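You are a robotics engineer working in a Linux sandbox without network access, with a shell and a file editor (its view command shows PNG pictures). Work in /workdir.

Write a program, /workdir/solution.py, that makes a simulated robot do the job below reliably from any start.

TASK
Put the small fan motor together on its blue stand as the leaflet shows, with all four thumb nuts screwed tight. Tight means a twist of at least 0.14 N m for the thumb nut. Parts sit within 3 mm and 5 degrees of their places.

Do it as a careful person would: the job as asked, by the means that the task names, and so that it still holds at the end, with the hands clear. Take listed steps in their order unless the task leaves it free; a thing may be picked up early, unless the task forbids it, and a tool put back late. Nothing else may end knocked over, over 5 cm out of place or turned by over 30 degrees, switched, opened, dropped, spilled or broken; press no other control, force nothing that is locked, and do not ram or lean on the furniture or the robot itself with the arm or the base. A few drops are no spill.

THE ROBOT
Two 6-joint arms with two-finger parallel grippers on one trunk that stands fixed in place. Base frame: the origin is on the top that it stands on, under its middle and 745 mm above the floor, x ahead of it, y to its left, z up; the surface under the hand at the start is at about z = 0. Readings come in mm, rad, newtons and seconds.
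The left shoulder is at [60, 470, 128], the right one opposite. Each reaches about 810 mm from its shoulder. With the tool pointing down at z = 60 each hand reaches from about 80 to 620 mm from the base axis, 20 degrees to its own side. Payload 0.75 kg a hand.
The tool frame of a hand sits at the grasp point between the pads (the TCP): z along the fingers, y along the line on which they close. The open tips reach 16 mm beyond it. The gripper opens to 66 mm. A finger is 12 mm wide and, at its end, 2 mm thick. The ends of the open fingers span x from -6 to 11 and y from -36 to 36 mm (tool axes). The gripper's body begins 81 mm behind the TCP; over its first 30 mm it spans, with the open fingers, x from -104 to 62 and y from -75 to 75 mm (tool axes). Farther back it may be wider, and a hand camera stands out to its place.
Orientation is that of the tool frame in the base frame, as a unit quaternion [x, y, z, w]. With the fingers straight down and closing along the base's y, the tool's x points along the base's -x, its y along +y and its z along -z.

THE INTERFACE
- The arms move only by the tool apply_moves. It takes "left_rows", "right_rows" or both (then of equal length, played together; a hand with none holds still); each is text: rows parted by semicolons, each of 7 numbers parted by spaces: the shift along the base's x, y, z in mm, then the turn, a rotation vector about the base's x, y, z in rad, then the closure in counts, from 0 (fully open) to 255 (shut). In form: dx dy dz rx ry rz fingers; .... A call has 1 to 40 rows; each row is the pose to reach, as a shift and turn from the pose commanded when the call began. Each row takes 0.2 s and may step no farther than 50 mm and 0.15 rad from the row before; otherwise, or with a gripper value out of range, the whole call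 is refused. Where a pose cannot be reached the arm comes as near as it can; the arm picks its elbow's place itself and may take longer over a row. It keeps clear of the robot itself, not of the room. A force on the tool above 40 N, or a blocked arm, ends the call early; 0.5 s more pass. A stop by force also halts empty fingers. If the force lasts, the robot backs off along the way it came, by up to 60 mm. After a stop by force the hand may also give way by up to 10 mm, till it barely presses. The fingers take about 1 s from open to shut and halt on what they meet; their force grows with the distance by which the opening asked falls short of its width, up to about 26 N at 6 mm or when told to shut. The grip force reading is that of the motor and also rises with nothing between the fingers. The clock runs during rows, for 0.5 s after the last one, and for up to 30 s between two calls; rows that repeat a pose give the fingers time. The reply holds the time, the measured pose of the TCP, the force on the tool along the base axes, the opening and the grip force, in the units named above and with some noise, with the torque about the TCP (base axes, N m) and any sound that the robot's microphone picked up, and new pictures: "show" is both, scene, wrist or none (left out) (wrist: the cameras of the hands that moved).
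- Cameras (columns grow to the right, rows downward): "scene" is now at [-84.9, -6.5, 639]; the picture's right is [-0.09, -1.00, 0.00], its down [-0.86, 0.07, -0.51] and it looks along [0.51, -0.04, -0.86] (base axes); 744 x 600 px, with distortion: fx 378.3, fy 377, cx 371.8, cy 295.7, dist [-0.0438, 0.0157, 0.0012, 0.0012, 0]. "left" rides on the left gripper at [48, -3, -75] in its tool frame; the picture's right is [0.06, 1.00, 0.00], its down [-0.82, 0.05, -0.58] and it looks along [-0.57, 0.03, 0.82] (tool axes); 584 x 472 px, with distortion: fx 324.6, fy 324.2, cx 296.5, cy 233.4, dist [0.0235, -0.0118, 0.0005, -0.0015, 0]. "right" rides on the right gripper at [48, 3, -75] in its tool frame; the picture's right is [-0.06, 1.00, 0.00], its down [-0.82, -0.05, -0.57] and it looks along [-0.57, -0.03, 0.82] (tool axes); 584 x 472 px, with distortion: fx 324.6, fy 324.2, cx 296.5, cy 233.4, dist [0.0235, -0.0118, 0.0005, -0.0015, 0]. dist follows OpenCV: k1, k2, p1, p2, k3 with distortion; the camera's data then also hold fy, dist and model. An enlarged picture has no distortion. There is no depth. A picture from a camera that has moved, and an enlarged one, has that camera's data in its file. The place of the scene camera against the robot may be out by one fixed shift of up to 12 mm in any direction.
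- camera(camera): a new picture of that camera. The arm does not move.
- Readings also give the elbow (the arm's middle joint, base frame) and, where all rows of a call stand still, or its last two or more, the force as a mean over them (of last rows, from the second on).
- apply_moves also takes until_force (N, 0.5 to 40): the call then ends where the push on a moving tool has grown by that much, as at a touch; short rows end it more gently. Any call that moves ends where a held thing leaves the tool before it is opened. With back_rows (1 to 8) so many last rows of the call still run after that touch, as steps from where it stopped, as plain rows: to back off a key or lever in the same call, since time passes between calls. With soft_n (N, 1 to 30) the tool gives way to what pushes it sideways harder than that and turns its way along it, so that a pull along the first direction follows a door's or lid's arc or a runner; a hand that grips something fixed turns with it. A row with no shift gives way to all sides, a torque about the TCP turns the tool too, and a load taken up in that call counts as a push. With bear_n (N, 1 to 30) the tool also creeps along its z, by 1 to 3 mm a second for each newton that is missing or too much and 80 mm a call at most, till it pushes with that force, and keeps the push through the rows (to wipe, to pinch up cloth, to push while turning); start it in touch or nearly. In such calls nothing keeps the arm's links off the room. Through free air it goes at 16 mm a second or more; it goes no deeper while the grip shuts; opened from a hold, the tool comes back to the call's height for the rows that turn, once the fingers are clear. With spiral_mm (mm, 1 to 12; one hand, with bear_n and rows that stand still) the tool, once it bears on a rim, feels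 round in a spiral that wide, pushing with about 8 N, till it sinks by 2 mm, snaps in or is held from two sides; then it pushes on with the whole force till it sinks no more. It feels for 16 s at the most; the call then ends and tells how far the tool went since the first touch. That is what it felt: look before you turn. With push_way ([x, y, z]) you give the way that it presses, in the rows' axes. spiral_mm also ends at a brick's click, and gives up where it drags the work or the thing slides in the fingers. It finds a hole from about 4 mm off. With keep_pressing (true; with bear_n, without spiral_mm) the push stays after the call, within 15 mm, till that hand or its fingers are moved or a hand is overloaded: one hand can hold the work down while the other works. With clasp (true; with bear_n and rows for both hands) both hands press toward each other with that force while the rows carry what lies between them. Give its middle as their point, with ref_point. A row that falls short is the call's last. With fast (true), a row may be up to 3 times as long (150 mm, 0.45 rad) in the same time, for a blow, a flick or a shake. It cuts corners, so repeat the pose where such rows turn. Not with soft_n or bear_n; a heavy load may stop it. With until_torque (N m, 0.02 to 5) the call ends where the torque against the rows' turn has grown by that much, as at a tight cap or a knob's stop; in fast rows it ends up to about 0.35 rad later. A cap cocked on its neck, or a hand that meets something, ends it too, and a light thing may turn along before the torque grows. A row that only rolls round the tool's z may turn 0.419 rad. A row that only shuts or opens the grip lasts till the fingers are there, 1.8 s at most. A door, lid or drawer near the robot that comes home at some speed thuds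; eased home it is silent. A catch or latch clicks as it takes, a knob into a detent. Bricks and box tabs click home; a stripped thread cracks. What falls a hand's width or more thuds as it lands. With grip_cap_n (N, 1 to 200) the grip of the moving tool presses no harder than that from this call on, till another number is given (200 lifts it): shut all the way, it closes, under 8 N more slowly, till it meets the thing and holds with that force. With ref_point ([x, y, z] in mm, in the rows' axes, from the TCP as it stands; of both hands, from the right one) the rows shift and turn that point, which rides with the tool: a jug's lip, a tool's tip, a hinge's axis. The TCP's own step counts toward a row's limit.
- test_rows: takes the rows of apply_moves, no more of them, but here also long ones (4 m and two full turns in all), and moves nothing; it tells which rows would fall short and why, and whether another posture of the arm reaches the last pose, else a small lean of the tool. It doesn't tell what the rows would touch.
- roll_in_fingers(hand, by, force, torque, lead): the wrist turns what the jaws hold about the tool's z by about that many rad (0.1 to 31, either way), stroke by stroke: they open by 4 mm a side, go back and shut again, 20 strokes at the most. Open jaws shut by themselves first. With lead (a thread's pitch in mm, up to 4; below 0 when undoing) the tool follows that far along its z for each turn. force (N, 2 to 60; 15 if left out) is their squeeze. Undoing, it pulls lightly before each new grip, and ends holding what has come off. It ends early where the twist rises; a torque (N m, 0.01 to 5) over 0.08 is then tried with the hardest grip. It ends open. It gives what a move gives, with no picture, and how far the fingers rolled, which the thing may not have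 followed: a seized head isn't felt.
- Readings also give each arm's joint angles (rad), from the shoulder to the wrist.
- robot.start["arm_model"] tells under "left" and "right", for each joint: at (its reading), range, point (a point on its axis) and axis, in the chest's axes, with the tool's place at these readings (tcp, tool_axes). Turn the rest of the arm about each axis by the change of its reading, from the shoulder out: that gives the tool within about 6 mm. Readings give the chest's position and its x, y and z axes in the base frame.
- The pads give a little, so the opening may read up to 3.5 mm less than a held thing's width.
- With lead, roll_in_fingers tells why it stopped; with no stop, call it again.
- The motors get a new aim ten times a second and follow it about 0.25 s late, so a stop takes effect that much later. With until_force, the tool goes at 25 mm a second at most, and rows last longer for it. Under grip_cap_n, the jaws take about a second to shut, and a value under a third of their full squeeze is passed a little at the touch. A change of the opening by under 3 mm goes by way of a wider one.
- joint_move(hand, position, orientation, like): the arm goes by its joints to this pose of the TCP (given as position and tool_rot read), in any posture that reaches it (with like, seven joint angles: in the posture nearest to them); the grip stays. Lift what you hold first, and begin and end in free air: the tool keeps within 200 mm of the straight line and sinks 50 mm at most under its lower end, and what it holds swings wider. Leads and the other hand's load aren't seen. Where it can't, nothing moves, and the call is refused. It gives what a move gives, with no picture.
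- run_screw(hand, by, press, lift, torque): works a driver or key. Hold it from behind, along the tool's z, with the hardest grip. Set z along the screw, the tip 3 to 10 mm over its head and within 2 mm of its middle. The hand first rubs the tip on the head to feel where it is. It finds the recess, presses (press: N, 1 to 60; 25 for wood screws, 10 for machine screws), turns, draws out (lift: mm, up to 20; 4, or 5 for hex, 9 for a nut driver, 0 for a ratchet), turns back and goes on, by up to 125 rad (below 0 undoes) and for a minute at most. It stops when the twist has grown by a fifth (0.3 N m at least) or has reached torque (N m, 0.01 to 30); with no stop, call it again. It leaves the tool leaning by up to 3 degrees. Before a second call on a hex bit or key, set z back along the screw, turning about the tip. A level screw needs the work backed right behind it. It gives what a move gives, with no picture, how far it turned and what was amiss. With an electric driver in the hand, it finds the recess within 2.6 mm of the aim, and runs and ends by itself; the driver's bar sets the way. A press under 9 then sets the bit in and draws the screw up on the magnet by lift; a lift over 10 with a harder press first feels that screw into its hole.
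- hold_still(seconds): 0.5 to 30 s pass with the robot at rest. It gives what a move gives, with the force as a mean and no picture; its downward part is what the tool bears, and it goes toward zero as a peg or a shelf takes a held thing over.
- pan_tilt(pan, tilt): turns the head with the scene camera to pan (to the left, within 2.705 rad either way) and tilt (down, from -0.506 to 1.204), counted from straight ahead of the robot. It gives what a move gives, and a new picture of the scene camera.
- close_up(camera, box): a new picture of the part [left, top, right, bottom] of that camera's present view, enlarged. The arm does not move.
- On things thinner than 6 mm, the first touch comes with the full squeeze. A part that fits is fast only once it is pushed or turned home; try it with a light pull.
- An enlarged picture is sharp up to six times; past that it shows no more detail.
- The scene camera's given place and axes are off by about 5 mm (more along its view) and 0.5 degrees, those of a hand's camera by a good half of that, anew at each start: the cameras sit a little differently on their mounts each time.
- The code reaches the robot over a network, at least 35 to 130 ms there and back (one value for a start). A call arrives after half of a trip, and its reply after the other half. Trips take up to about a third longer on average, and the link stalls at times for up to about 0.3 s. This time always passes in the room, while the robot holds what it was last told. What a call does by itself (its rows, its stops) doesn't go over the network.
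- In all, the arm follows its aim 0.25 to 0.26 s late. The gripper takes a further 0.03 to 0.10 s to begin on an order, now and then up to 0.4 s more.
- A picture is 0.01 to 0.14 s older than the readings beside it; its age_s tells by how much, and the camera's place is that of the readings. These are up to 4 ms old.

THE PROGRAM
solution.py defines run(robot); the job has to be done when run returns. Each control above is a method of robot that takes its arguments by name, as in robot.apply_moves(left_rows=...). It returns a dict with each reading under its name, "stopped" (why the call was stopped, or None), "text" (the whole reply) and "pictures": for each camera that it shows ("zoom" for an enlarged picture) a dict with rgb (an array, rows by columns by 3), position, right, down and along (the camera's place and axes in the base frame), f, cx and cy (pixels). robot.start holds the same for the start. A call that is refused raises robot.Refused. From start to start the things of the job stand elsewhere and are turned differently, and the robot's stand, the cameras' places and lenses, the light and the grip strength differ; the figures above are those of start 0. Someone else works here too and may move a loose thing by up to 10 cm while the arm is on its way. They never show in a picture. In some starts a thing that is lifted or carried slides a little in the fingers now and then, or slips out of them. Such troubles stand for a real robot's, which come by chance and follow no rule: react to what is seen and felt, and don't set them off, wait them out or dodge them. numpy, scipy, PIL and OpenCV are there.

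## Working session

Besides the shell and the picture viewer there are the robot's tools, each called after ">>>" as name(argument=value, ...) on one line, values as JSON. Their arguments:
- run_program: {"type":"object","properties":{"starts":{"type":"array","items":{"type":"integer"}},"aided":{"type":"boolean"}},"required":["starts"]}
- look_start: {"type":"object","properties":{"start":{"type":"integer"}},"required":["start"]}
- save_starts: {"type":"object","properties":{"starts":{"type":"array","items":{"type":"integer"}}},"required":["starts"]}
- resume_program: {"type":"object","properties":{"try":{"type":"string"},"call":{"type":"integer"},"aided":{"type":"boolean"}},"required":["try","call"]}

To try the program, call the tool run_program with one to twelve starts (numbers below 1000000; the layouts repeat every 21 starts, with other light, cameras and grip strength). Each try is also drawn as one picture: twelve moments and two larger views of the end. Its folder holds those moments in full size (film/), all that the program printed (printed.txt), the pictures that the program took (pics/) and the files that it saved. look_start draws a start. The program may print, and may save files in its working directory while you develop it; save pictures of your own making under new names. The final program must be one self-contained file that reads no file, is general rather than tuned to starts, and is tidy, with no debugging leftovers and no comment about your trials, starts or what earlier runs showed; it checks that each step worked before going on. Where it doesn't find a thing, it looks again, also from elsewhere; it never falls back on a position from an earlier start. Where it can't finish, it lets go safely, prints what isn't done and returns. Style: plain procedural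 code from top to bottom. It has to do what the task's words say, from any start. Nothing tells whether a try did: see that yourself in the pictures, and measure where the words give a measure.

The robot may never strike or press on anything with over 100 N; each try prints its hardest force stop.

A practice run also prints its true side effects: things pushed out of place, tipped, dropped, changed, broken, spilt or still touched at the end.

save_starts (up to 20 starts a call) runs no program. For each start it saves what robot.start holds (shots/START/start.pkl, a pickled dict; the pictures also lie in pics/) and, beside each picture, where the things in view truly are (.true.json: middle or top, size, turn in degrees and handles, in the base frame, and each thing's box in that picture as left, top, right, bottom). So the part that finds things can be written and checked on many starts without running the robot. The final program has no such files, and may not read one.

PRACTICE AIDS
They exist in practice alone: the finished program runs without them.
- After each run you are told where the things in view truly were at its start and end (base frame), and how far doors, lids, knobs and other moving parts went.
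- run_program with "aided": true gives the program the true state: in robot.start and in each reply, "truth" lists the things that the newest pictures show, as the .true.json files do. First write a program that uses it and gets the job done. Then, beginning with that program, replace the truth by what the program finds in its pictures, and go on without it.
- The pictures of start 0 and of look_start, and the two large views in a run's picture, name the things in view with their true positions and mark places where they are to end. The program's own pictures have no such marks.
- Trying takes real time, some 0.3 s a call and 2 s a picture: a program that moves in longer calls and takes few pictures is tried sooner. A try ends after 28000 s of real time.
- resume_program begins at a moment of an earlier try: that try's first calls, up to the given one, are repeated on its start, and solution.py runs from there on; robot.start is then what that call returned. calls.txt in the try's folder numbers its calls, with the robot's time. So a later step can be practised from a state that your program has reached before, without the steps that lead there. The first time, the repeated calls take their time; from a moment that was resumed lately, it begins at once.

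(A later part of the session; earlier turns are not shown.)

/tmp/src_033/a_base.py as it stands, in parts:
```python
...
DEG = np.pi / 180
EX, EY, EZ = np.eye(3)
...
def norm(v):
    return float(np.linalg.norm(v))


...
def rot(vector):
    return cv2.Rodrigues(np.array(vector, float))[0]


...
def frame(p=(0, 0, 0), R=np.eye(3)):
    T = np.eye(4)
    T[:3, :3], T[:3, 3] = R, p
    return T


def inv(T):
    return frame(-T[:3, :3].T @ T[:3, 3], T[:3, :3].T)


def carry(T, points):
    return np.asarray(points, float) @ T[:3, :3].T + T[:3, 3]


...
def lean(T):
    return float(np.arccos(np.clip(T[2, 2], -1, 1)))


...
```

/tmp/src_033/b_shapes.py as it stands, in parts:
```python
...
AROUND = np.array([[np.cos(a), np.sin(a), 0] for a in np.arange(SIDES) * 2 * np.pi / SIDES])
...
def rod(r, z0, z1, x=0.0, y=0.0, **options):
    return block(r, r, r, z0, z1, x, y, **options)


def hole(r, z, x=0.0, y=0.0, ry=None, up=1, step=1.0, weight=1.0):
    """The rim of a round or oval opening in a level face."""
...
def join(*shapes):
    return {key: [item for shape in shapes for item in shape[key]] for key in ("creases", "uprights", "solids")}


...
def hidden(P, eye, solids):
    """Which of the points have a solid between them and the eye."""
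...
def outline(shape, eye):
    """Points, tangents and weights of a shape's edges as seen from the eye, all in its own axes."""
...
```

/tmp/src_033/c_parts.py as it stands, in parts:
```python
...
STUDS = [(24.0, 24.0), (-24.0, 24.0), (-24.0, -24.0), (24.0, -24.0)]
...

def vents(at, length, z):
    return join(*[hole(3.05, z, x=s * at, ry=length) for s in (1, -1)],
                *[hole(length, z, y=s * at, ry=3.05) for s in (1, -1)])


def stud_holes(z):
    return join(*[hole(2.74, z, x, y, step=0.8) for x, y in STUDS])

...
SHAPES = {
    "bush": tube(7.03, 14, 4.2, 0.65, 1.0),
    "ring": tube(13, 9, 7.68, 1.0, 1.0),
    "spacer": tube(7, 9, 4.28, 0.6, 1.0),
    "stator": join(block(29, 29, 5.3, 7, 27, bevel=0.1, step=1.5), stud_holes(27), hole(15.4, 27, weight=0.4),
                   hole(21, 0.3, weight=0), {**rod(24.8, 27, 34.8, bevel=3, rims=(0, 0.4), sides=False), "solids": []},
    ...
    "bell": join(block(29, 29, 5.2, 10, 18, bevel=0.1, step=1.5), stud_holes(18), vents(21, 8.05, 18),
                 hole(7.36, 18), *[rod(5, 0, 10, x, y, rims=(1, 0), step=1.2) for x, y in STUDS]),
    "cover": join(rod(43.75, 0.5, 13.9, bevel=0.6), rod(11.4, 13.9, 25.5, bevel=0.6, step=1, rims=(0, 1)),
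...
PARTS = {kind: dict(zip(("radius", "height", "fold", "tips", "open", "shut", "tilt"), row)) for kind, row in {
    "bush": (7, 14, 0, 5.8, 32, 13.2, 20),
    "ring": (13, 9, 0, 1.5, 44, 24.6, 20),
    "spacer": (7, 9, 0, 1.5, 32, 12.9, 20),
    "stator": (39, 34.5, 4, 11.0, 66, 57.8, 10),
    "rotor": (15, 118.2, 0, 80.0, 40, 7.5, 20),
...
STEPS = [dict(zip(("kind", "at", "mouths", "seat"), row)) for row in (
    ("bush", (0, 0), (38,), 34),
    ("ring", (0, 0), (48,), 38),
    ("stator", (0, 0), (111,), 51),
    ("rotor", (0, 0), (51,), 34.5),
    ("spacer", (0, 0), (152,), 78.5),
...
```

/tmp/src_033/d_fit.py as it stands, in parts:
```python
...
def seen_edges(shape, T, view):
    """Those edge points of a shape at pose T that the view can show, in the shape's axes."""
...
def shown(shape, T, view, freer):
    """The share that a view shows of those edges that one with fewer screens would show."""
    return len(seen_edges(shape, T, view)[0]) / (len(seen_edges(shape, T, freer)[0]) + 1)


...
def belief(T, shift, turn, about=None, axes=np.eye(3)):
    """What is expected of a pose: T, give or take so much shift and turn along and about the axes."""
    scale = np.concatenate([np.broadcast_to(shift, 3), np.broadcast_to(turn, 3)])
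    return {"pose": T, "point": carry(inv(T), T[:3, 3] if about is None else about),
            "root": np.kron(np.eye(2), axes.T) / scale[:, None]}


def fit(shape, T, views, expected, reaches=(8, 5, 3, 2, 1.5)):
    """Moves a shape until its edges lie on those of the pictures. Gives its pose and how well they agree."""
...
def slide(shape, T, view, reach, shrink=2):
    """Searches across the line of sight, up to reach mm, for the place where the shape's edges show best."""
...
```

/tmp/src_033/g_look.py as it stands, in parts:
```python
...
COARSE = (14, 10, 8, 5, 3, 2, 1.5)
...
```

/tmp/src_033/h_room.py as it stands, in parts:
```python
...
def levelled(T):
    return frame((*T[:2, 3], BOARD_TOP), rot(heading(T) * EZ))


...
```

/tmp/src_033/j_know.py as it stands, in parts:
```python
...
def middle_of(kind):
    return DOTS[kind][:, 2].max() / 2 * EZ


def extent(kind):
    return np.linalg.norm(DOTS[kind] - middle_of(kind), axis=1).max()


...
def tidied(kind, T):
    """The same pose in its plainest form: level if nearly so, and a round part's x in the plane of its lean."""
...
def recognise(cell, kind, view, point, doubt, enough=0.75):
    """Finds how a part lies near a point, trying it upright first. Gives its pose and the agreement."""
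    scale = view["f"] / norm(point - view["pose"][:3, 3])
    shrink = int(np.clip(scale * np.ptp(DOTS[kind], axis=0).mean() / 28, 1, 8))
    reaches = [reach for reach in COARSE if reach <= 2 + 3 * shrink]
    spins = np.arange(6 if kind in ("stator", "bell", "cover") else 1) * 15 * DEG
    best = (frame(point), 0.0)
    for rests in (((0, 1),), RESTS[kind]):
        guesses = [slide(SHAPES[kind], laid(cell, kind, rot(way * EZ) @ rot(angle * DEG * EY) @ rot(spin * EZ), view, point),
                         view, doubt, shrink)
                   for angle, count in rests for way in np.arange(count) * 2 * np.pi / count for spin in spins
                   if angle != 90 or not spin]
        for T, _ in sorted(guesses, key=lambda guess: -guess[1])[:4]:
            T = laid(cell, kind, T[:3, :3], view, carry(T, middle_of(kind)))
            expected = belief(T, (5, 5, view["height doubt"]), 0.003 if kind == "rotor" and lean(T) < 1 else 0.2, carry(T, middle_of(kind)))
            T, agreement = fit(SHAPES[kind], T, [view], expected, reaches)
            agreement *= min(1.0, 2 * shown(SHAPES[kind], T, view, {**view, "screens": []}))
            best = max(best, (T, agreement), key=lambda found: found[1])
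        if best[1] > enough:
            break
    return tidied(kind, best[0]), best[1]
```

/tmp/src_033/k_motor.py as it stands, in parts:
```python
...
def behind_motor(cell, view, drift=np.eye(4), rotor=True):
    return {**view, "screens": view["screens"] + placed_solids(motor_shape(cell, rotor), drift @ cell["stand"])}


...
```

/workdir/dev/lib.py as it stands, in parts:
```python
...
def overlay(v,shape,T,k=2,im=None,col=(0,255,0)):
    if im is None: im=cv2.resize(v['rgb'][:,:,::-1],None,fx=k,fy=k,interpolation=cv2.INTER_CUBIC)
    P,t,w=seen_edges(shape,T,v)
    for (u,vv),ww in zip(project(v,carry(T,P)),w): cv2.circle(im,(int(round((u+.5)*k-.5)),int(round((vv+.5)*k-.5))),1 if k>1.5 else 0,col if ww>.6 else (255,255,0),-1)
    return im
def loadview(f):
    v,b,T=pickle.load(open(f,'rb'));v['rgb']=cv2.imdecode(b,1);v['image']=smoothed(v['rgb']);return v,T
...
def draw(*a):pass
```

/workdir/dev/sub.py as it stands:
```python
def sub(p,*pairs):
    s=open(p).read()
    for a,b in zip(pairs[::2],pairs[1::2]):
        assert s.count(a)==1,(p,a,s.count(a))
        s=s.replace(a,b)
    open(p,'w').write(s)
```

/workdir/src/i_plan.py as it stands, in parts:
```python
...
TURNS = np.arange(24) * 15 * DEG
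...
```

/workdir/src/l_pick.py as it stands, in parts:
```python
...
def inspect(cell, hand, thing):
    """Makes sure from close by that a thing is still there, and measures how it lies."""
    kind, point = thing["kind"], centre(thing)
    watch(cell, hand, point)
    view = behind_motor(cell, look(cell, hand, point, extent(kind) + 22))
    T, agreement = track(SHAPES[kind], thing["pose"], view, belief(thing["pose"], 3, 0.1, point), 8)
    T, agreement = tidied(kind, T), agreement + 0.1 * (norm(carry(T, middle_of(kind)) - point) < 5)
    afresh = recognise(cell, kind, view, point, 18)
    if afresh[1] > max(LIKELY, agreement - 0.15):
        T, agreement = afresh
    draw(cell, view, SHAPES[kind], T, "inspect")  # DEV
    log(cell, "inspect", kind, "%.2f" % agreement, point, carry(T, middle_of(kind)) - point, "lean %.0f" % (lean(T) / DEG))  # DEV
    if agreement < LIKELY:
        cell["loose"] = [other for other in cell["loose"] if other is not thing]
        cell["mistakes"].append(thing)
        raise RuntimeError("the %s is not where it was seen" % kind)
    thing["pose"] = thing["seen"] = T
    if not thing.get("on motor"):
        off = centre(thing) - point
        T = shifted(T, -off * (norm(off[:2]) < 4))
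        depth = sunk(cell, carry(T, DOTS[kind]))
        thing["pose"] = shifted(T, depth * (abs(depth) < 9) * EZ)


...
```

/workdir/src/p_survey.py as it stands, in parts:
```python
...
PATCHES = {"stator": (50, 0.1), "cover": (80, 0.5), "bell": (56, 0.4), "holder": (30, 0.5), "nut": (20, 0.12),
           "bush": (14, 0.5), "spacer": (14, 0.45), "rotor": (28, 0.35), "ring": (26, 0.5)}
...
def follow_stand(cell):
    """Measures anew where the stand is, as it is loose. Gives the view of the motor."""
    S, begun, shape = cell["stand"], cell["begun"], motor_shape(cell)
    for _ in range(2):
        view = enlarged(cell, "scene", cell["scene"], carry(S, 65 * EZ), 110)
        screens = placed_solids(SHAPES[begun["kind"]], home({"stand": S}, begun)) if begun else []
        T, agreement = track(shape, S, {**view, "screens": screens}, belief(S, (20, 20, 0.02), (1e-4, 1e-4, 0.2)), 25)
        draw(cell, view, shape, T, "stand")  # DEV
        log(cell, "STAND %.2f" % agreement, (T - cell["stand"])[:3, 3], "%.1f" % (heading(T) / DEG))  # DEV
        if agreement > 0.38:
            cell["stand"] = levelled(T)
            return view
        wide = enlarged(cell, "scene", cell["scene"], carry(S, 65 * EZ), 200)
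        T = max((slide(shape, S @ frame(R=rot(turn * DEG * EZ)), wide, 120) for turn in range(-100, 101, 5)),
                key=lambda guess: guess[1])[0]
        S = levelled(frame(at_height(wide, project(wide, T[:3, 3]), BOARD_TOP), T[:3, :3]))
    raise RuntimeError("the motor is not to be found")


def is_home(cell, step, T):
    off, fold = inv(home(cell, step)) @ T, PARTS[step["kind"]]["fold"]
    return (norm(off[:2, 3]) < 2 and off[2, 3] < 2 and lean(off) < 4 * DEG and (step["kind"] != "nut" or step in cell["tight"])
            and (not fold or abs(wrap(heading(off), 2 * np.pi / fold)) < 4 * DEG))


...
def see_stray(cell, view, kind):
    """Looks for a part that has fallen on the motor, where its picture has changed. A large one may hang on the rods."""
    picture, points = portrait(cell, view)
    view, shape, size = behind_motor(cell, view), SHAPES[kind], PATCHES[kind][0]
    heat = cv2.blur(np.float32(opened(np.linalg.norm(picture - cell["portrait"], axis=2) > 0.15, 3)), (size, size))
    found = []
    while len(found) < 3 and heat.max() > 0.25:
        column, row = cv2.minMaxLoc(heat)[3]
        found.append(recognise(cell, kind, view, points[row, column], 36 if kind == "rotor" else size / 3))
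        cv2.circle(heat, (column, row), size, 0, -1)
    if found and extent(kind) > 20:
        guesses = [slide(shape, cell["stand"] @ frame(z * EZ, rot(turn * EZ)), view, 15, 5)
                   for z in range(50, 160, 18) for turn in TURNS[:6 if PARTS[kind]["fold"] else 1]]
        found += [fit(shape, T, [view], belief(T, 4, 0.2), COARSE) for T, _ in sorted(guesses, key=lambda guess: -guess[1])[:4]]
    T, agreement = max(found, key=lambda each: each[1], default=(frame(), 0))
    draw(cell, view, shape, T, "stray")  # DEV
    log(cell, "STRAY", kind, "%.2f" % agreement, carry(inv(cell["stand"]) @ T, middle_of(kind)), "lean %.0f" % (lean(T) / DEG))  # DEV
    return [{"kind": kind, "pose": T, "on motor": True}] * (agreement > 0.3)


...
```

View /workdir/view/a.jpg

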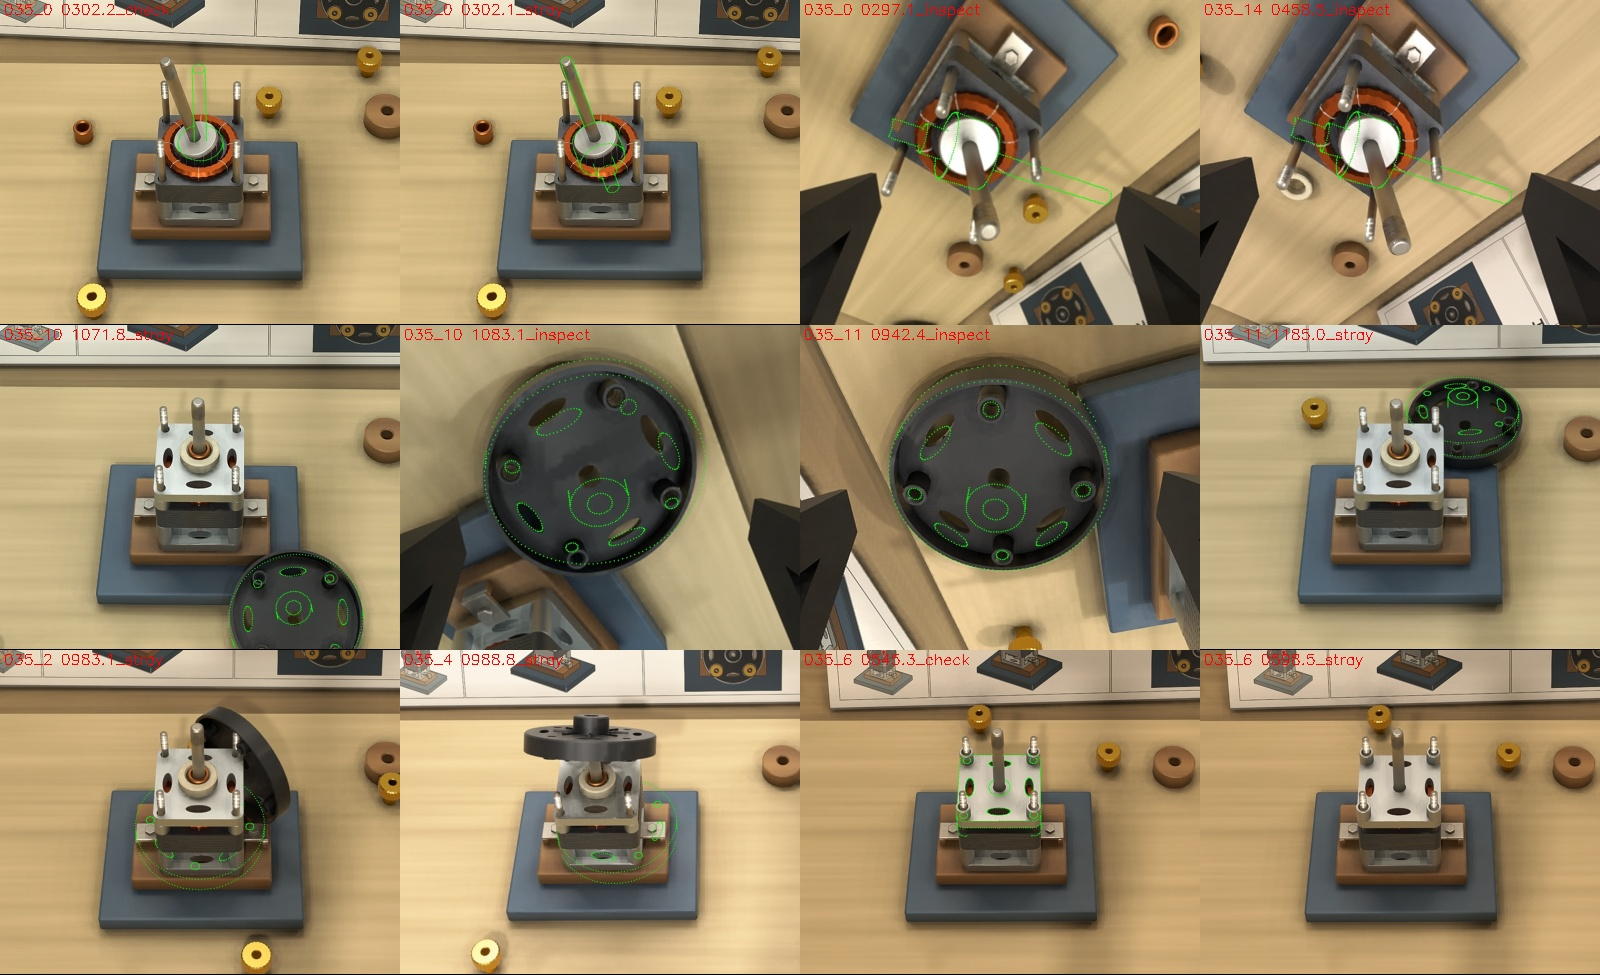

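```bash
cd /workdir && cat src/b_shapes.py src/d_fit.py; cat dev/lib.py | head -40
```

```text
# ---------------------------------------------------------------- shapes
# A shape has creases (point, tangent, two face normals, bevel, weight), round uprights whose
# outline depends on the view (x, y, radius, foot, top, side) and convex solids (planes).

SIDES = 12
AROUND = np.array([[np.cos(a), np.sin(a), 0] for a in np.arange(SIDES) * 2 * np.pi / SIDES])


def creases(P, T, N1, N2, bevel, weight):
    columns = [np.broadcast_to(v, P.shape) for v in (P, T, N1, N2)]
    return np.column_stack(columns + [np.full(len(P), bevel), np.full(len(P), weight)])


def block(hx, hy, corner, z0, z1, x=0.0, y=0.0, bevel=0.3, step=2.0, rims=(1, 1), sides=True):
    """An upright prism on a rectangle with rounded corners; rims are the weights of foot and top."""
    P, N, uprights = [], [], []
    signs = [(1, 1), (-1, 1), (-1, -1), (1, -1)]
    centres = [np.array([x + sx * (hx - corner), y + sy * (hy - corner), 0]) for sx, sy in signs]
    for k in range(4):
        count = int(corner * np.pi / 2 / step + 0.55)
        for a in (k + (np.arange(count) + 0.5) / max(count, 1)) * np.pi / 2:
            N.append([np.cos(a), np.sin(a), 0])
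            P.append(centres[k])
        side = centres[(k + 1) % 4] - centres[k]
        count = int(norm(side) / step + 0.55)
        for share in (np.arange(count) + 0.5) / max(count, 1):
            N.append([np.cos((k + 1) * np.pi / 2), np.sin((k + 1) * np.pi / 2), 0])
            P.append(centres[k] + share * side)
        if sides and hx > corner:
            uprights.append([*centres[k][:2], corner, z0 + bevel, z1 - bevel, *signs[k], step])
    if sides and hx <= corner:
        uprights.append([x, y, corner, z0 + bevel, z1 - bevel, 0, 0, step])
    N = np.array(N)
    P = np.array(P) + (corner - bevel) * N
    edges = [creases(P + (z - up * bevel) * EZ, np.cross(EZ, N), N, up * EZ, bevel, weight)
             for z, up, weight in ((z0, -1, rims[0]), (z1, 1, rims[1])) if weight]
    reach = np.abs(AROUND[:, :2]) @ [hx - corner, hy - corner] + 0.966 * corner + AROUND[:, :2] @ [x, y]
    planes = np.vstack([np.column_stack([AROUND, reach]), [[0, 0, 1, z1], [0, 0, -1, -z0]]])
    planes[:, 3] -= 0.15 + 0.4 * bevel
    return {"creases": edges, "uprights": uprights, "solids": [planes]}


def rod(r, z0, z1, x=0.0, y=0.0, **options):
    return block(r, r, r, z0, z1, x, y, **options)


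def hole(r, z, x=0.0, y=0.0, ry=None, up=1, step=1.0, weight=1.0):
    """The rim of a round or oval opening in a level face."""
    ry = ry or r
    count = 4 * int((r + ry) * np.pi / 4 / step + 0.55)
    a = (np.arange(count) + 0.5) * 2 * np.pi / count
    P = np.column_stack([x + r * np.cos(a), y + ry * np.sin(a), z + 0 * a])
    T = unit(np.column_stack([-r * np.sin(a), ry * np.cos(a), 0 * a]))
    return {"creases": [creases(P, T, up * EZ, up * EZ, 0.0, weight)], "uprights": [], "solids": []}


def tube(r, height, bore, outer, inner):
    """A tube with chamfers of the given sizes on its outer and inner rims."""
    a = np.arange(0, 2 * np.pi, 2 * np.pi / int(7 * r + 0.55))
    out = np.column_stack([np.cos(a), np.sin(a), 0 * a])
    edges = []
    for up, z in ((EZ, height), (-EZ, 0)):
        for radius, depth, n1, n2 in ((r, outer, out, out + up), (r - outer, 0, out + up, up),
                                      (bore + inner, 0, up, up - out), (bore, inner, up - out, -out)):
            edges.append(creases(radius * out + z * EZ - depth * up, np.cross(EZ, out), unit(n1), unit(n2), 0.0, 1.0))
    shape = rod(r, outer, height - outer, bevel=0.0, step=0.7, rims=(0, 0))
    return {**shape, "creases": edges, "solids": rod(r, inner, height - inner, bevel=0.0)["solids"]}


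def join(*shapes):
    return {key: [item for shape in shapes for item in shape[key]] for key in ("creases", "uprights", "solids")}


def placed_solids(shape, T):
    return [np.column_stack([s[:, :3] @ T[:3, :3].T, s[:, 3] + s[:, :3] @ T[:3, :3].T @ T[:3, 3]])
            for s in shape["solids"]]


def moved(shape, step):
    x, y, z = step
    return {"creases": [c + np.r_[step, np.zeros(11)] for c in shape["creases"]],
            "uprights": [np.add(u, [x, y, 0, z, z, 0, 0, 0]) for u in shape["uprights"]],
            "solids": placed_solids(shape, frame(step))}


def hidden(P, eye, solids):
    """Which of the points have a solid between them and the eye."""
    out = np.zeros(len(P), bool)
    for s in solids:
        room = s[:, 3:] - s[:, :3] @ P.T
        rate = room - (s[:, 3] - s[:, :3] @ eye)[:, None]
        t = room / np.where(np.abs(rate) < 1e-9, 1e-9, rate)
        out |= np.where(rate < -1e-9, t, 0).max(0).clip(0) < np.where(rate >= -1e-9, t, 1).min(0).clip(max=1)
    return out


def outline(shape, eye):
    """Points, tangents and weights of a shape's edges as seen from the eye, all in its own axes."""
    c = np.vstack(shape["creases"])
    P, T, N1, N2, bevel, weight = c[:, :3], c[:, 3:6], c[:, 6:9], c[:, 9:12], c[:, 12], c[:, 13]
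    sight = unit(eye - P)
    a, b = (N1 * sight).sum(1), (N2 * sight).sum(1)
    both = (a > 0) & (b > 0)
    out = unit(np.where(both[:, None], N1 + N2, N1 * np.abs(b)[:, None] + N2 * np.abs(a)[:, None]))
    faint = (bevel > 0.15) | (np.abs((N1 * N2).sum(1) - 0.7) < 0.2)
    points, tangents = [P + bevel[:, None] * out], [T]
    weights = [weight * (np.maximum(a, b) > 0.12) * np.where(both & faint, 0.3, 1.0)]
    for x, y, r, z0, z1, sx, sy, step in shape["uprights"]:
        towards = np.arctan2(eye[1] - y, eye[0] - x)
        spread = np.arccos(min(1.0, r / (np.hypot(eye[0] - x, eye[1] - y) + 1e-9)))
        count = int((z1 - z0) / step + 1.05)
        z = z0 + (np.arange(count) + 0.5) * (z1 - z0) / count
        for angle in (towards - spread, towards + spread):
            nx, ny = np.cos(angle), np.sin(angle)
            points.append(np.column_stack([x + r * nx + 0 * z, y + r * ny + 0 * z, z]))
            tangents.append(np.tile(EZ, (count, 1)))
            weights.append(np.full(count, float(spread > 0.5 and nx * sx >= 0 and ny * sy >= 0)))
    return np.vstack(points), np.vstack(tangents), np.concatenate(weights)


# ---------------------------------------------------------------- fitting shapes to pictures

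def smoothed(rgb):
    return cv2.GaussianBlur(rgb.astype(np.float32), (0, 0), 0.8)


def make_view(picture, pose=None):
    """A picture with its camera; pose replaces the camera's given place where it is known better."""
    given = frame(picture["position"], np.column_stack([picture[k] for k in ("right", "down", "along")]))
    given[:3, :3] = Rotation.from_matrix(given[:3, :3]).as_matrix()
    rgb = np.ascontiguousarray(picture["rgb"])
    f, cx, cy = picture["f"], picture["cx"], picture["cy"]
    if picture.get("dist") is not None:
        lens = np.array([[f, 0, cx], [0, picture["fy"], cy], [0, 0, 1]])
        rgb = cv2.undistort(rgb, lens, np.array(picture["dist"]), None, np.array([[f, 0, cx], [0, f, cy], [0, 0, 1]]))
    return {"rgb": rgb, "image": smoothed(rgb), "f": f, "c": np.array([cx, cy]),
            "given": given, "pose": given if pose is None else pose, "screens": [], "height doubt": 3.0}


def project(view, points):
    local = carry(inv(view["pose"]), points)
    return view["c"] + view["f"] * local[..., :2] / np.maximum(local[..., 2:], 1.0)


def ray(view, pixel):
    d = (np.asarray(pixel, float) - view["c"]) / view["f"]
    return unit(np.concatenate([d, np.ones(d.shape[:-1] + (1,))], -1) @ view["pose"][:3, :3].T)


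def at_height(view, pixel, z):
    d = ray(view, pixel)
    return view["pose"][:3, 3] + d * ((z - view["pose"][2, 3]) / np.minimum(d[..., 2:], -1e-3))


def in_picture(view, uv, margin=3):
    height, width = view["rgb"].shape[:2]
    return (uv >= margin).all(-1) & (uv[..., 0] < width - margin) & (uv[..., 1] < height - margin)


def seen_edges(shape, T, view):
    """Those edge points of a shape at pose T that the view can show, in the shape's axes."""
    eye = view["pose"][:3, 3]
    own_eye = carry(inv(T), eye)
    P, tangent, weight = outline(shape, own_eye)
    keep = np.flatnonzero((weight > 0) & in_picture(view, project(view, carry(T, P))))
    keep = keep[~hidden(P[keep], own_eye, shape["solids"])]
    keep = keep[~hidden(carry(T, P[keep]), eye, view["screens"])]
    return P[keep], tangent[keep], weight[keep]


def shown(shape, T, view, freer):
    """The share that a view shows of those edges that one with fewer screens would show."""
    return len(seen_edges(shape, T, view)[0]) / (len(seen_edges(shape, T, freer)[0]) + 1)


def drawn(view, T, P, tangent):
    """Pixels of edge points and the directions across the edges."""
    uv = project(view, carry(T, P))
    along = unit(project(view, carry(T, P + 0.1 * tangent)) - uv)
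    return uv, along[:, ::-1] * [1, -1]


def sample(image, uv):
    return cv2.remap(image, uv.astype(np.float32), None, cv2.INTER_LINEAR, borderMode=cv2.BORDER_REPLICATE)


def nearest_edges(view, uv, across, reach):
    """For each pixel, the signed distance to the most likely edge across it, and that edge's clarity."""
    steps = np.arange(-int(reach) - 3, int(reach) + 4)
    line = uv[:, None] + steps[None, :, None] * across[:, None]
    along = across[:, None, ::-1] * [1, -1]
    left, middle, right = (sample(view["image"], line + k * along) for k in (-1.5, 0, 1.5))
    profile = (left + middle + right) / 3
    slope = np.linalg.norm(profile[:, 2:] - profile[:, :-2], axis=2) / 2
    askew = np.linalg.norm(right - left, axis=2)[:, 2:-2] / 3
    before, peak, after = slope[:, :-2], slope[:, 1:-1], slope[:, 2:]
    clarity = np.clip(peak - 1.5 * askew - 0.4, 0, None) * 100 / (profile[:, 2:-2].mean(2) + 25)
    clarity = clarity / (clarity + 5) * ((peak >= before) & (peak > after))
    best = np.argmax(clarity * np.exp(-(steps[2:-2] / reach) ** 2), 1)
    before, peak, after, clarity = (v[np.arange(len(uv)), best] for v in (before, peak, after, clarity))
    fine = 0.5 * (after - before) / np.maximum(2 * peak - before - after, 1e-6)
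    return steps[2:-2][best] + fine.clip(-0.5, 0.5), clarity


def edge_rates(view, points, across, about):
    """Pixels that edge points move across their edges for a shift and for a turn about a point."""
    local = carry(inv(view["pose"]), points)
    slant = -(across * local[:, :2]).sum(1) / local[:, 2]
    rate = (np.column_stack([across, slant]) * (view["f"] / local[:, 2:])) @ view["pose"][:3, :3].T
    return np.hstack([rate, np.cross(points - about, rate)])


def belief(T, shift, turn, about=None, axes=np.eye(3)):
    """What is expected of a pose: T, give or take so much shift and turn along and about the axes."""
    scale = np.concatenate([np.broadcast_to(shift, 3), np.broadcast_to(turn, 3)])
    return {"pose": T, "point": carry(inv(T), T[:3, 3] if about is None else about),
            "root": np.kron(np.eye(2), axes.T) / scale[:, None]}


def fit(shape, T, views, expected, reaches=(8, 5, 3, 2, 1.5)):
    """Moves a shape until its edges lie on those of the pictures. Gives its pose and how well they agree."""
    agreement = 0.0
    for reach in reaches:
        found = []
        for view in views:
            P, tangent, weight = seen_edges(shape, T, view)
            if len(P) > 5:
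                uv, across = drawn(view, T, P, tangent)
                scale = view["f"] / norm(carry(T, P.mean(0)) - view["pose"][:3, 3])
                blur = max(1.0, 0.17 * scale)
                gap, clarity = nearest_edges(view, uv, across, reach * blur)
                found.append((view, P, across, uv + gap[:, None] * across, weight, clarity, blur))
        if not found:
            return T, 0.0
        for _ in range(4):
            about = carry(T, expected["point"])
            off = np.r_[about - carry(expected["pose"], expected["point"]), rotvec(T @ inv(expected["pose"]))]
            H = expected["root"].T @ expected["root"]
            g = -H @ off
            hits = total = 0.0
            for view, P, across, target, weight, clarity, blur in found:
                points = carry(T, P)
                miss = ((target - project(view, points)) * across).sum(1) / blur
                J = edge_rates(view, points, across, about) / blur
                w = weight * clarity / (1 + (miss / (0.5 * reach)) ** 2) ** 2 / (0.6 * reach) ** 2
                H, g = H + J.T @ (J * w[:, None]), g + J.T @ (w * miss)
                hits += across.T * (weight * np.minimum(1, 4 * clarity) * np.exp(-(miss / 1.3) ** 2)) @ across
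                total += across.T * weight @ across
            step = np.linalg.solve(H, g)
            T = shifted(turned(T, step[3:], about), step[:3])
            agreement = np.sqrt(abs(np.linalg.det(hits)) / np.linalg.det(total + 4 * np.eye(2)))
    return T, float(agreement)


def slope_maps(view, shrink):
    """The clarity of edges in eight directions, in a picture made smaller by the factor."""
    if ("slopes", shrink) not in view:
        image = cv2.resize(view["image"], None, fx=1 / shrink, fy=1 / shrink, interpolation=cv2.INTER_AREA)
        gx, gy = (cv2.Sobel(image, -1, *order) / 8 for order in ((1, 0), (0, 1)))
        xx, xy, yy = (gx * gx).sum(2), (gx * gy).sum(2), (gy * gy).sum(2)
        angles = np.arange(8) * np.pi / 8
        slopes = np.array([np.sqrt(np.abs(xx * c * c + 2 * xy * c * s + yy * s * s))
                           for c, s in zip(np.cos(angles), np.sin(angles))], np.float32)
        clear = (slopes - 1.5 * np.roll(slopes, 4, 0) - 0.5).clip(0) * 100 / (image.mean(2) + 25)
        view["slopes", shrink] = np.array([cv2.GaussianBlur(c / (c + 6), (0, 0), 1.0) for c in clear])
    return view["slopes", shrink]


def slide(shape, T, view, reach, shrink=2):
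    """Searches across the line of sight, up to reach mm, for the place where the shape's edges show best."""
    P, tangent, weight = seen_edges(shape, T, view)
    if len(P) < 10:
        return T, 0.0
    thin = slice(None, None, len(P) // 500 + 1)
    uv, across = drawn(view, T, P[thin], tangent[thin])
    eye = view["pose"][:3, 3]
    n = int(reach * view["f"] / norm(carry(T, P.mean(0)) - eye) / shrink) + 1
    maps = np.pad(slope_maps(view, shrink), ((0, 0), (n, n + 2), (n, n + 2)))
    way = np.round(np.arctan2(across[:, 1], across[:, 0]) * 8 / np.pi).astype(int) % 8
    score = np.zeros((2 * n + 1, 2 * n + 1), np.float32)
    for (u, v), k, w in zip(((uv + 0.5) / shrink).astype(int), way, weight[thin]):
        score += w * maps[k, v:v + 2 * n + 1, u:u + 2 * n + 1]
    dv, du = np.unravel_index(np.argmax(score), score.shape)
    middle = uv.mean(0)
    turn = swing(ray(view, middle), ray(view, middle + shrink * np.array([du - n, dv - n])))
    return turned(T, turn, eye), float(score.max() / weight[thin].sum())


import sys,pickle,json,glob,os,time
for f in sorted(glob.glob('/workdir/src/[a-y]_*.py')): exec(compile(open(f).read(),f,'exec'))
np.set_printoptions(precision=2,suppress=True,linewidth=200)
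def loadpic(f):
    p=json.load(open(f[:-4]+'.json')); p={k:(np.array(v) if isinstance(v,list) else v) for k,v in p.items()}; p['rgb']=cv2.imread(f)[:,:,::-1]; return p
def rpose(r,h): return frame(r[h+'_position'],Rotation.from_quat(r[h+'_tool_rot']).as_matrix())
def overlay(v,shape,T,k=2,im=None,col=(0,255,0)):
    if im is None: im=cv2.resize(v['rgb'][:,:,::-1],None,fx=k,fy=k,interpolation=cv2.INTER_CUBIC)
    P,t,w=seen_edges(shape,T,v)
    for (u,vv),ww in zip(project(v,carry(T,P)),w): cv2.circle(im,(int(round((u+.5)*k-.5)),int(round((vv+.5)*k-.5))),1 if k>1.5 else 0,col if ww>.6 else (255,255,0),-1)
    return im
def loadview(f):
    v,b,T=pickle.load(open(f,'rb'));v['rgb']=cv2.imdecode(b,1);v['image']=smoothed(v['rgb']);return v,T
def log(*a):pass
def draw(*a):pass
```

```bash
cd /workdir && python3 - <<'EOF'
import sys;sys.path.insert(0,'dev')
from sub import sub
sub('src/c_parts.py','''def vents(at, length, z):
    return join(*[hole(3.05, z, x=s * at, ry=length) for s in (1, -1)],
                *[hole(length, z, y=s * at, ry=3.05) for s in (1, -1)])


def stud_holes(z):
    return join(*[hole(2.74, z, x, y, step=0.8) for x, y in STUDS])''','''def vents(at, length, z, up=1):
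    return join(*[hole(3.05, z, x=s * at, ry=length, up=up) for s in (1, -1)],
                *[hole(length, z, y=s * at, ry=3.05, up=up) for s in (1, -1)])


def stud_holes(z, up=1):
    return join(*[hole(2.74, z, x, y, up=up, step=0.8) for x, y in STUDS])''',
'''                 hole(7.36, 18), *[rod(5, 0, 10''','''                 hole(7.36, 18), stud_holes(0, -1), vents(21, 8.05, 10, -1), hole(4.8, 10, up=-1),
                 *[rod(5, 0, 10''')
sub('src/j_know.py','''    return tidied(kind, best[0]), best[1]
''','''    return tidied(kind, best[0]), best[1]


def recognise_perched(cell, kind, view):
    """Finds how a large part has come to rest on the motor's rods or in its bore. Gives its pose and the agreement."""
    if extent(kind) < 20:
        return frame(), 0.0
    shape, step = SHAPES[kind], next(step for step in STEPS if step["kind"] == kind)
    tilts = [0 * EZ] + [angle * way for angle in ((0.14,) if kind == "rotor" else (0.22, 0.45)) for way in AROUND]
    guesses = [slide(shape, cell["stand"] @ frame(z * EZ, rot(tilt) @ rot(spin * DEG * EZ)), view, 16, 6)
               for z in np.arange(step["seat"] + 8, step["mouths"][0] + 9, 16) for tilt in tilts
               for spin in ((0, 30, 60) if PARTS[kind]["fold"] else (0,))]
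    return max((fit(shape, T, [view], belief(T, 5, 0.2), COARSE) for T, _ in sorted(guesses, key=lambda guess: -guess[1])[:6]),
               key=lambda found: found[1])
''')
sub('src/p_survey.py','''    if found and extent(kind) > 20:
        guesses = [slide(shape, cell["stand"] @ frame(z * EZ, rot(turn * EZ)), view, 15, 5)
                   for z in range(50, 160, 18) for turn in TURNS[:6 if PARTS[kind]["fold"] else 1]]
        found += [fit(shape, T, [view], belief(T, 4, 0.2), COARSE) for T, _ in sorted(guesses, key=lambda guess: -guess[1])[:4]]
''','''    if found:
        found.append(recognise_perched(cell, kind, view))
''','''where its picture has changed. A large one may hang on the rods."""''','''where its picture has changed."""''',
'''    view, shape, size = behind_motor(cell, view), SHAPES[kind], PATCHES[kind][0]''','''    view, size = behind_motor(cell, view), PATCHES[kind][0]''','draw(cell, view, shape, T, "stray")','draw(cell, view, SHAPES[kind], T, "stray")',
'and off[2, 3] < 2 and','and abs(off[2, 3]) < 2 and','''        if agreement > 0.38:
            cell["stand"] = levelled(T)''','''        if agreement > (0.25 if norm((T - cell["stand"])[:3, 3]) < 2 else 0.38):
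            cell["stand"] = levelled(T)''')
sub('src/l_pick.py','''    afresh = recognise(cell, kind, view, point, 18)
''','''    afresh = recognise(cell, kind, view, point, 18)
    if thing.get("on motor"):
        afresh = max(afresh, recognise_perched(cell, kind, view), key=lambda found: found[1])
''')
EOF
cat > dev/perch_test.py <<'EOF'
exec(open('dev/lib.py').read())
def first(s,name,t): return [f for f in sorted(glob.glob('runs/035_start%d/d/*_%s.pkl'%(s,name))) if float(os.path.basename(f)[:6])>=t][0]
ims=[]
for s,name,t,kind in [(0,'stray',280,'rotor'),(0,'inspect',290,'rotor'),(14,'stray',430,'rotor'),(14,'inspect',450,'rotor'),(4,'stray',985,'cover'),(2,'stray',980,'cover'),(6,'inspect',470,'bell'),(4,'inspect',480,'bell'),(4,'inspect',540,'bell'),(4,'stray',465,'bell'),(4,'inspect',560,'bell'),(10,'inspect',450,'rotor')]:
    try: f=first(s,name,t)
    except IndexError: continue
    v,T0=loadview(f);cell=pickle.load(open(first(s,'cell',t-30),'rb'));t0=time.time()
    T,a=recognise_perched(cell,kind,v);t1=time.time()-t0;U,b=recognise(cell,kind,v,carry(T0,middle_of(kind)),18)
    print(f,'perched %.2f'%a,carry(inv(cell['stand'])@T,middle_of(kind)),'%.0f'%(lean(T)/DEG),'%.1fs'%t1,'| rec %.2f'%b,'%.0f'%(lean(U)/DEG))
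    ims.append(cv2.resize(overlay(v,SHAPES[kind],T if a>b else U),(400,325),interpolation=cv2.INTER_AREA))
ims+=[0*ims[0]]*(-len(ims)%4)
cv2.imwrite('view/a.jpg',np.vstack([np.hstack(ims[i:i+4]) for i in range(0,len(ims),4)]))
EOF
python3 dev/perch_test.py; python3 - <<'EOF'
import glob,numpy as np,collections
D=collections.defaultdict(list)
for f in glob.glob('/workdir/runs/03[135]_*/printed.txt'):
    for l in open(f):
        if ' CHECK' in l and 'EMPTY' not in l and float(l.split()[3])>.38: D[l.split()[2]].append(float(l.split('[')[1].split(']')[0].split()[2]))
for k,v in D.items(): print(k,len(v),sorted(v)[:4],sorted(v)[-5:])
EOF
```

```text
runs/035_start0/d/0302.1_stray.pkl perched 0.77 [  4.02   6.95 100.33] 13 0.4s | rec 0.35 98
runs/035_start0/d/0297.1_inspect.pkl perched 0.68 [  0.7    6.91 104.47] 13 0.5s | rec 0.26 95
runs/035_start14/d/0437.8_stray.pkl perched 0.72 [  2.35   4.53 101.65] 8 0.5s | rec 0.35 97
runs/035_start14/d/0458.5_inspect.pkl perched 0.69 [  3.46   4.32 101.16] 13 0.5s | rec 0.30 96
runs/035_start4/d/0988.8_stray.pkl perched 0.18 [  5.39  -0.09 153.53] 29 2.3s | rec 0.23 2
runs/035_start2/d/0983.1_stray.pkl perched 0.20 [-11.81  -1.05 104.15] 15 2.0s | rec 0.23 13
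runs/035_start6/d/0472.4_inspect.pkl perched 0.00 [ 0.  0. 95.] 0 0.5s | rec 0.75 180
runs/035_start4/d/0489.3_inspect.pkl perched 0.21 [ 0.2   6.35 89.91] 29 0.8s | rec 0.91 29
runs/035_start4/d/0550.5_inspect.pkl perched 0.35 [-1.14  5.66 93.59] 25 0.9s | rec 0.20 90
runs/035_start4/d/0555.5_stray.pkl perched 0.40 [-2.01 -0.35 74.57] 9 3.6s | rec 0.35 4
runs/035_start4/d/0574.9_inspect.pkl perched 0.32 [  6.48  -0.55 159.04] 26 3.7s | rec 0.26 1
runs/035_start10/d/0457.1_inspect.pkl perched 0.45 [  7.41  -7.06 114.  ] 4 0.4s | rec 0.28 96
bush 65 [-0.3, -0.2, -0.2, -0.2] [0.6, 0.6, 0.6, 0.6, 0.7]
ring 64 [-1.3, -1.1, -1.0, -1.0] [0.4, 0.4, 0.7, 0.7, 0.9]
stator 34 [-0.5, -0.4, -0.4, -0.4] [0.3, 0.3, 0.4, 0.5, 0.5]
rotor 39 [-1.2, -1.2, -0.2, -0.2] [2.1, 2.1, 2.1, 2.2, 2.2]
spacer 32 [-1.5, -1.0, -1.0, -0.9] [-0.2, -0.1, -0.1, -0.0, 0.2]
bell 32 [-3.0, -0.4, -0.4, -0.4] [0.3, 0.4, 0.4, 0.5, 0.5]
cover 26 [-0.2, -0.2, -0.0, 0.1] [0.8, 0.8, 0.8, 0.9, 0.9]
nut 105 [-1.0, -0.7, -0.7, -0.7] [-0.0, 0.1, 1.9, 2.7, 3.8]
```

View /workdir/view/a.jpg

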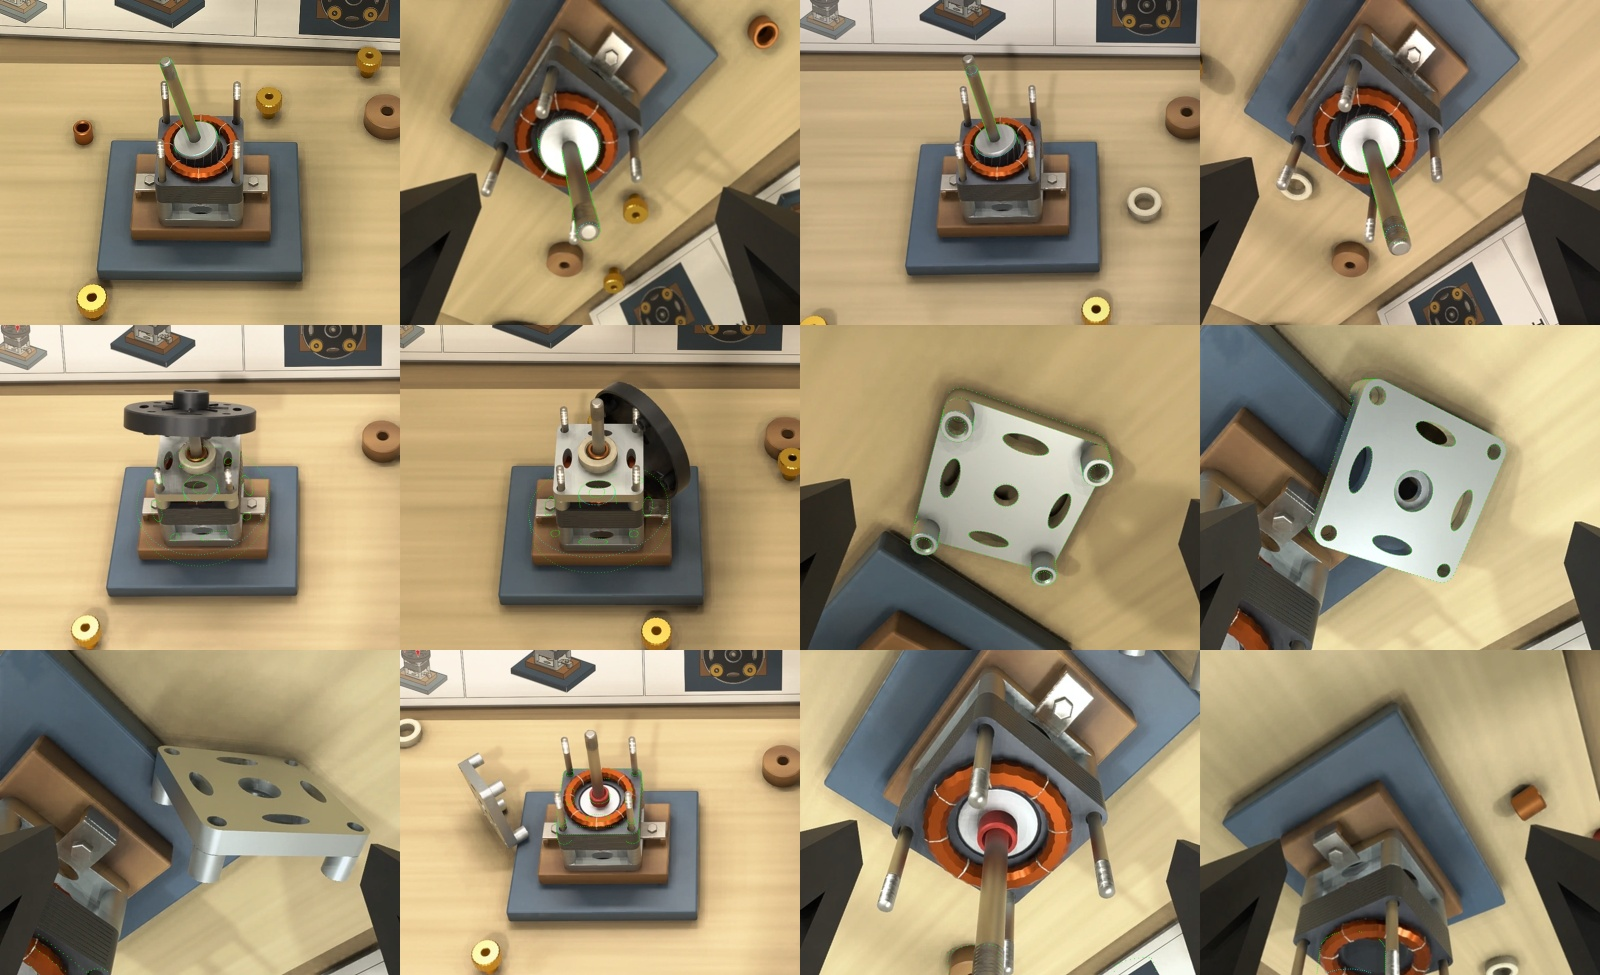

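```bash
cd /workdir && python3 - <<'EOF'
import sys;sys.path.insert(0,'dev')
from sub import sub
sub('src/d_fit.py','''def drawn(view''','''def discounted(shape, view, T, merit):
    """A pose and its merit, which counts for less where most of the shape is out of sight."""
    facing = np.count_nonzero(outline(shape, carry(inv(T), view["pose"][:3, 3]))[2])
    return T, merit * min(1.0, 2.7 * len(seen_edges(shape, T, view)[0]) / (facing + 1))


def drawn(view''')
sub('src/j_know.py','''            T, agreement = fit(SHAPES[kind], T, [view], expected, reaches)
            agreement *= min(1.0, 2 * shown(SHAPES[kind], T, view, {**view, "screens": []}))
            best = max(best, (T, agreement), key=lambda found: found[1])
''','''            best = max(best, discounted(SHAPES[kind], view, *fit(SHAPES[kind], T, [view], expected, reaches)), key=lambda found: found[1])
''','''    guesses = [slide(shape, cell["stand"] @ frame(z * EZ, rot(tilt) @ rot(spin * DEG * EZ)), view, 16, 6)
''','''    guesses = [discounted(shape, view, *slide(shape, cell["stand"] @ frame(z * EZ, rot(tilt) @ rot(spin * DEG * EZ)), view, 16, 6))
''','''    return max((fit(shape, T, [view], belief(T, 5, 0.2), COARSE) for T, _ in sorted(guesses, key=lambda guess: -guess[1])[:6]),
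               key=lambda found: found[1])''','''    return max((discounted(shape, view, *fit(shape, T, [view], belief(T, 5, 0.2), COARSE))
                for T, _ in sorted(guesses, key=lambda guess: -guess[1])[:10]), key=lambda found: found[1])''',
'((0.14,) if kind == "rotor" else (0.22, 0.45))','(0.2, 0.4, 0.6)')
EOF
python3 dev/perch_test.py; python3 - <<'EOF'
exec(open('/workdir/dev/lib.py').read())
for k,s in SHAPES.items():
    r=[]
    for a in range(0,181,15):
        eye=200*np.array([np.sin(a*DEG)*.8,np.sin(a*DEG)*.6,np.cos(a*DEG)])+middle_of(k)
        P,t,w=outline(s,eye);keep=w>0;r.append((~hidden(P[keep],eye,s['solids'])).mean())
    print(k,np.round(r,2))
EOF
```

```text
runs/035_start0/d/0302.1_stray.pkl perched 0.74 [ -3.72   6.36 110.08] 13 1.3s | rec 0.35 98
runs/035_start0/d/0297.1_inspect.pkl perched 0.73 [  0.63   7.06 104.74] 13 1.6s | rec 0.26 95
runs/035_start14/d/0437.8_stray.pkl perched 0.75 [ -0.35   4.63 108.87] 12 1.2s | rec 0.35 97
runs/035_start14/d/0458.5_inspect.pkl perched 0.75 [  3.57   5.18 104.29] 13 1.3s | rec 0.30 96
runs/035_start4/d/0988.8_stray.pkl perched 0.35 [ 15.2    1.89 133.22] 43 5.1s | rec 0.23 2
runs/035_start2/d/0983.1_stray.pkl perched 0.20 [ -6.46  -6.29 108.73] 37 4.8s | rec 0.23 13
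runs/035_start6/d/0472.4_inspect.pkl perched 0.00 [ 0.  0. 95.] 0 2.7s | rec 0.75 180
runs/035_start4/d/0489.3_inspect.pkl perched 0.19 [ 4.05 11.89 77.29] 8 3.6s | rec 0.91 29
runs/035_start4/d/0550.5_inspect.pkl perched 0.17 [-2.05 14.32 78.35] 15 3.4s | rec 0.20 90
runs/035_start4/d/0555.5_stray.pkl perched 0.40 [-1.95 -0.35 74.49] 9 8.1s | rec 0.35 4
runs/035_start4/d/0574.9_inspect.pkl perched 0.26 [-9.65 14.41 84.18] 29 7.8s | rec 0.26 1
runs/035_start10/d/0457.1_inspect.pkl perched 0.29 [-15.09 -29.63  85.61] 35 1.0s | rec 0.28 96
bush [1.   0.93 0.92 0.91 0.88 0.85 0.79 0.85 0.88 0.91 0.92 0.93 1.  ]
ring [1.   0.92 0.91 0.9  0.85 0.83 0.75 0.83 0.85 0.9  0.91 0.92 1.  ]
spacer [1.   0.93 0.92 0.91 0.87 0.84 0.86 0.84 0.87 0.91 0.92 0.93 1.  ]
stator [0.94 0.95 0.94 0.9  0.8  0.72 1.   0.82 0.77 0.84 0.89 0.94 1.  ]
rotor [1.   0.81 0.81 0.87 0.92 0.95 0.99 0.99 0.92 0.9  0.86 0.68 1.  ]
bell [0.83 0.87 0.9  0.91 0.93 0.94 0.97 0.94 0.96 0.96 0.97 0.97 0.95]
cover [1.   1.   1.   1.   0.98 0.93 1.   0.86 0.79 0.79 0.79 0.79 1.  ]
nut [1.   0.78 0.86 0.92 0.96 0.99 1.   0.94 0.94 0.94 0.94 1.   1.  ]
holder [1.   0.92 0.92 0.9  0.86 0.84 0.76 0.84 0.86 0.9  0.92 0.92 1.  ]
```

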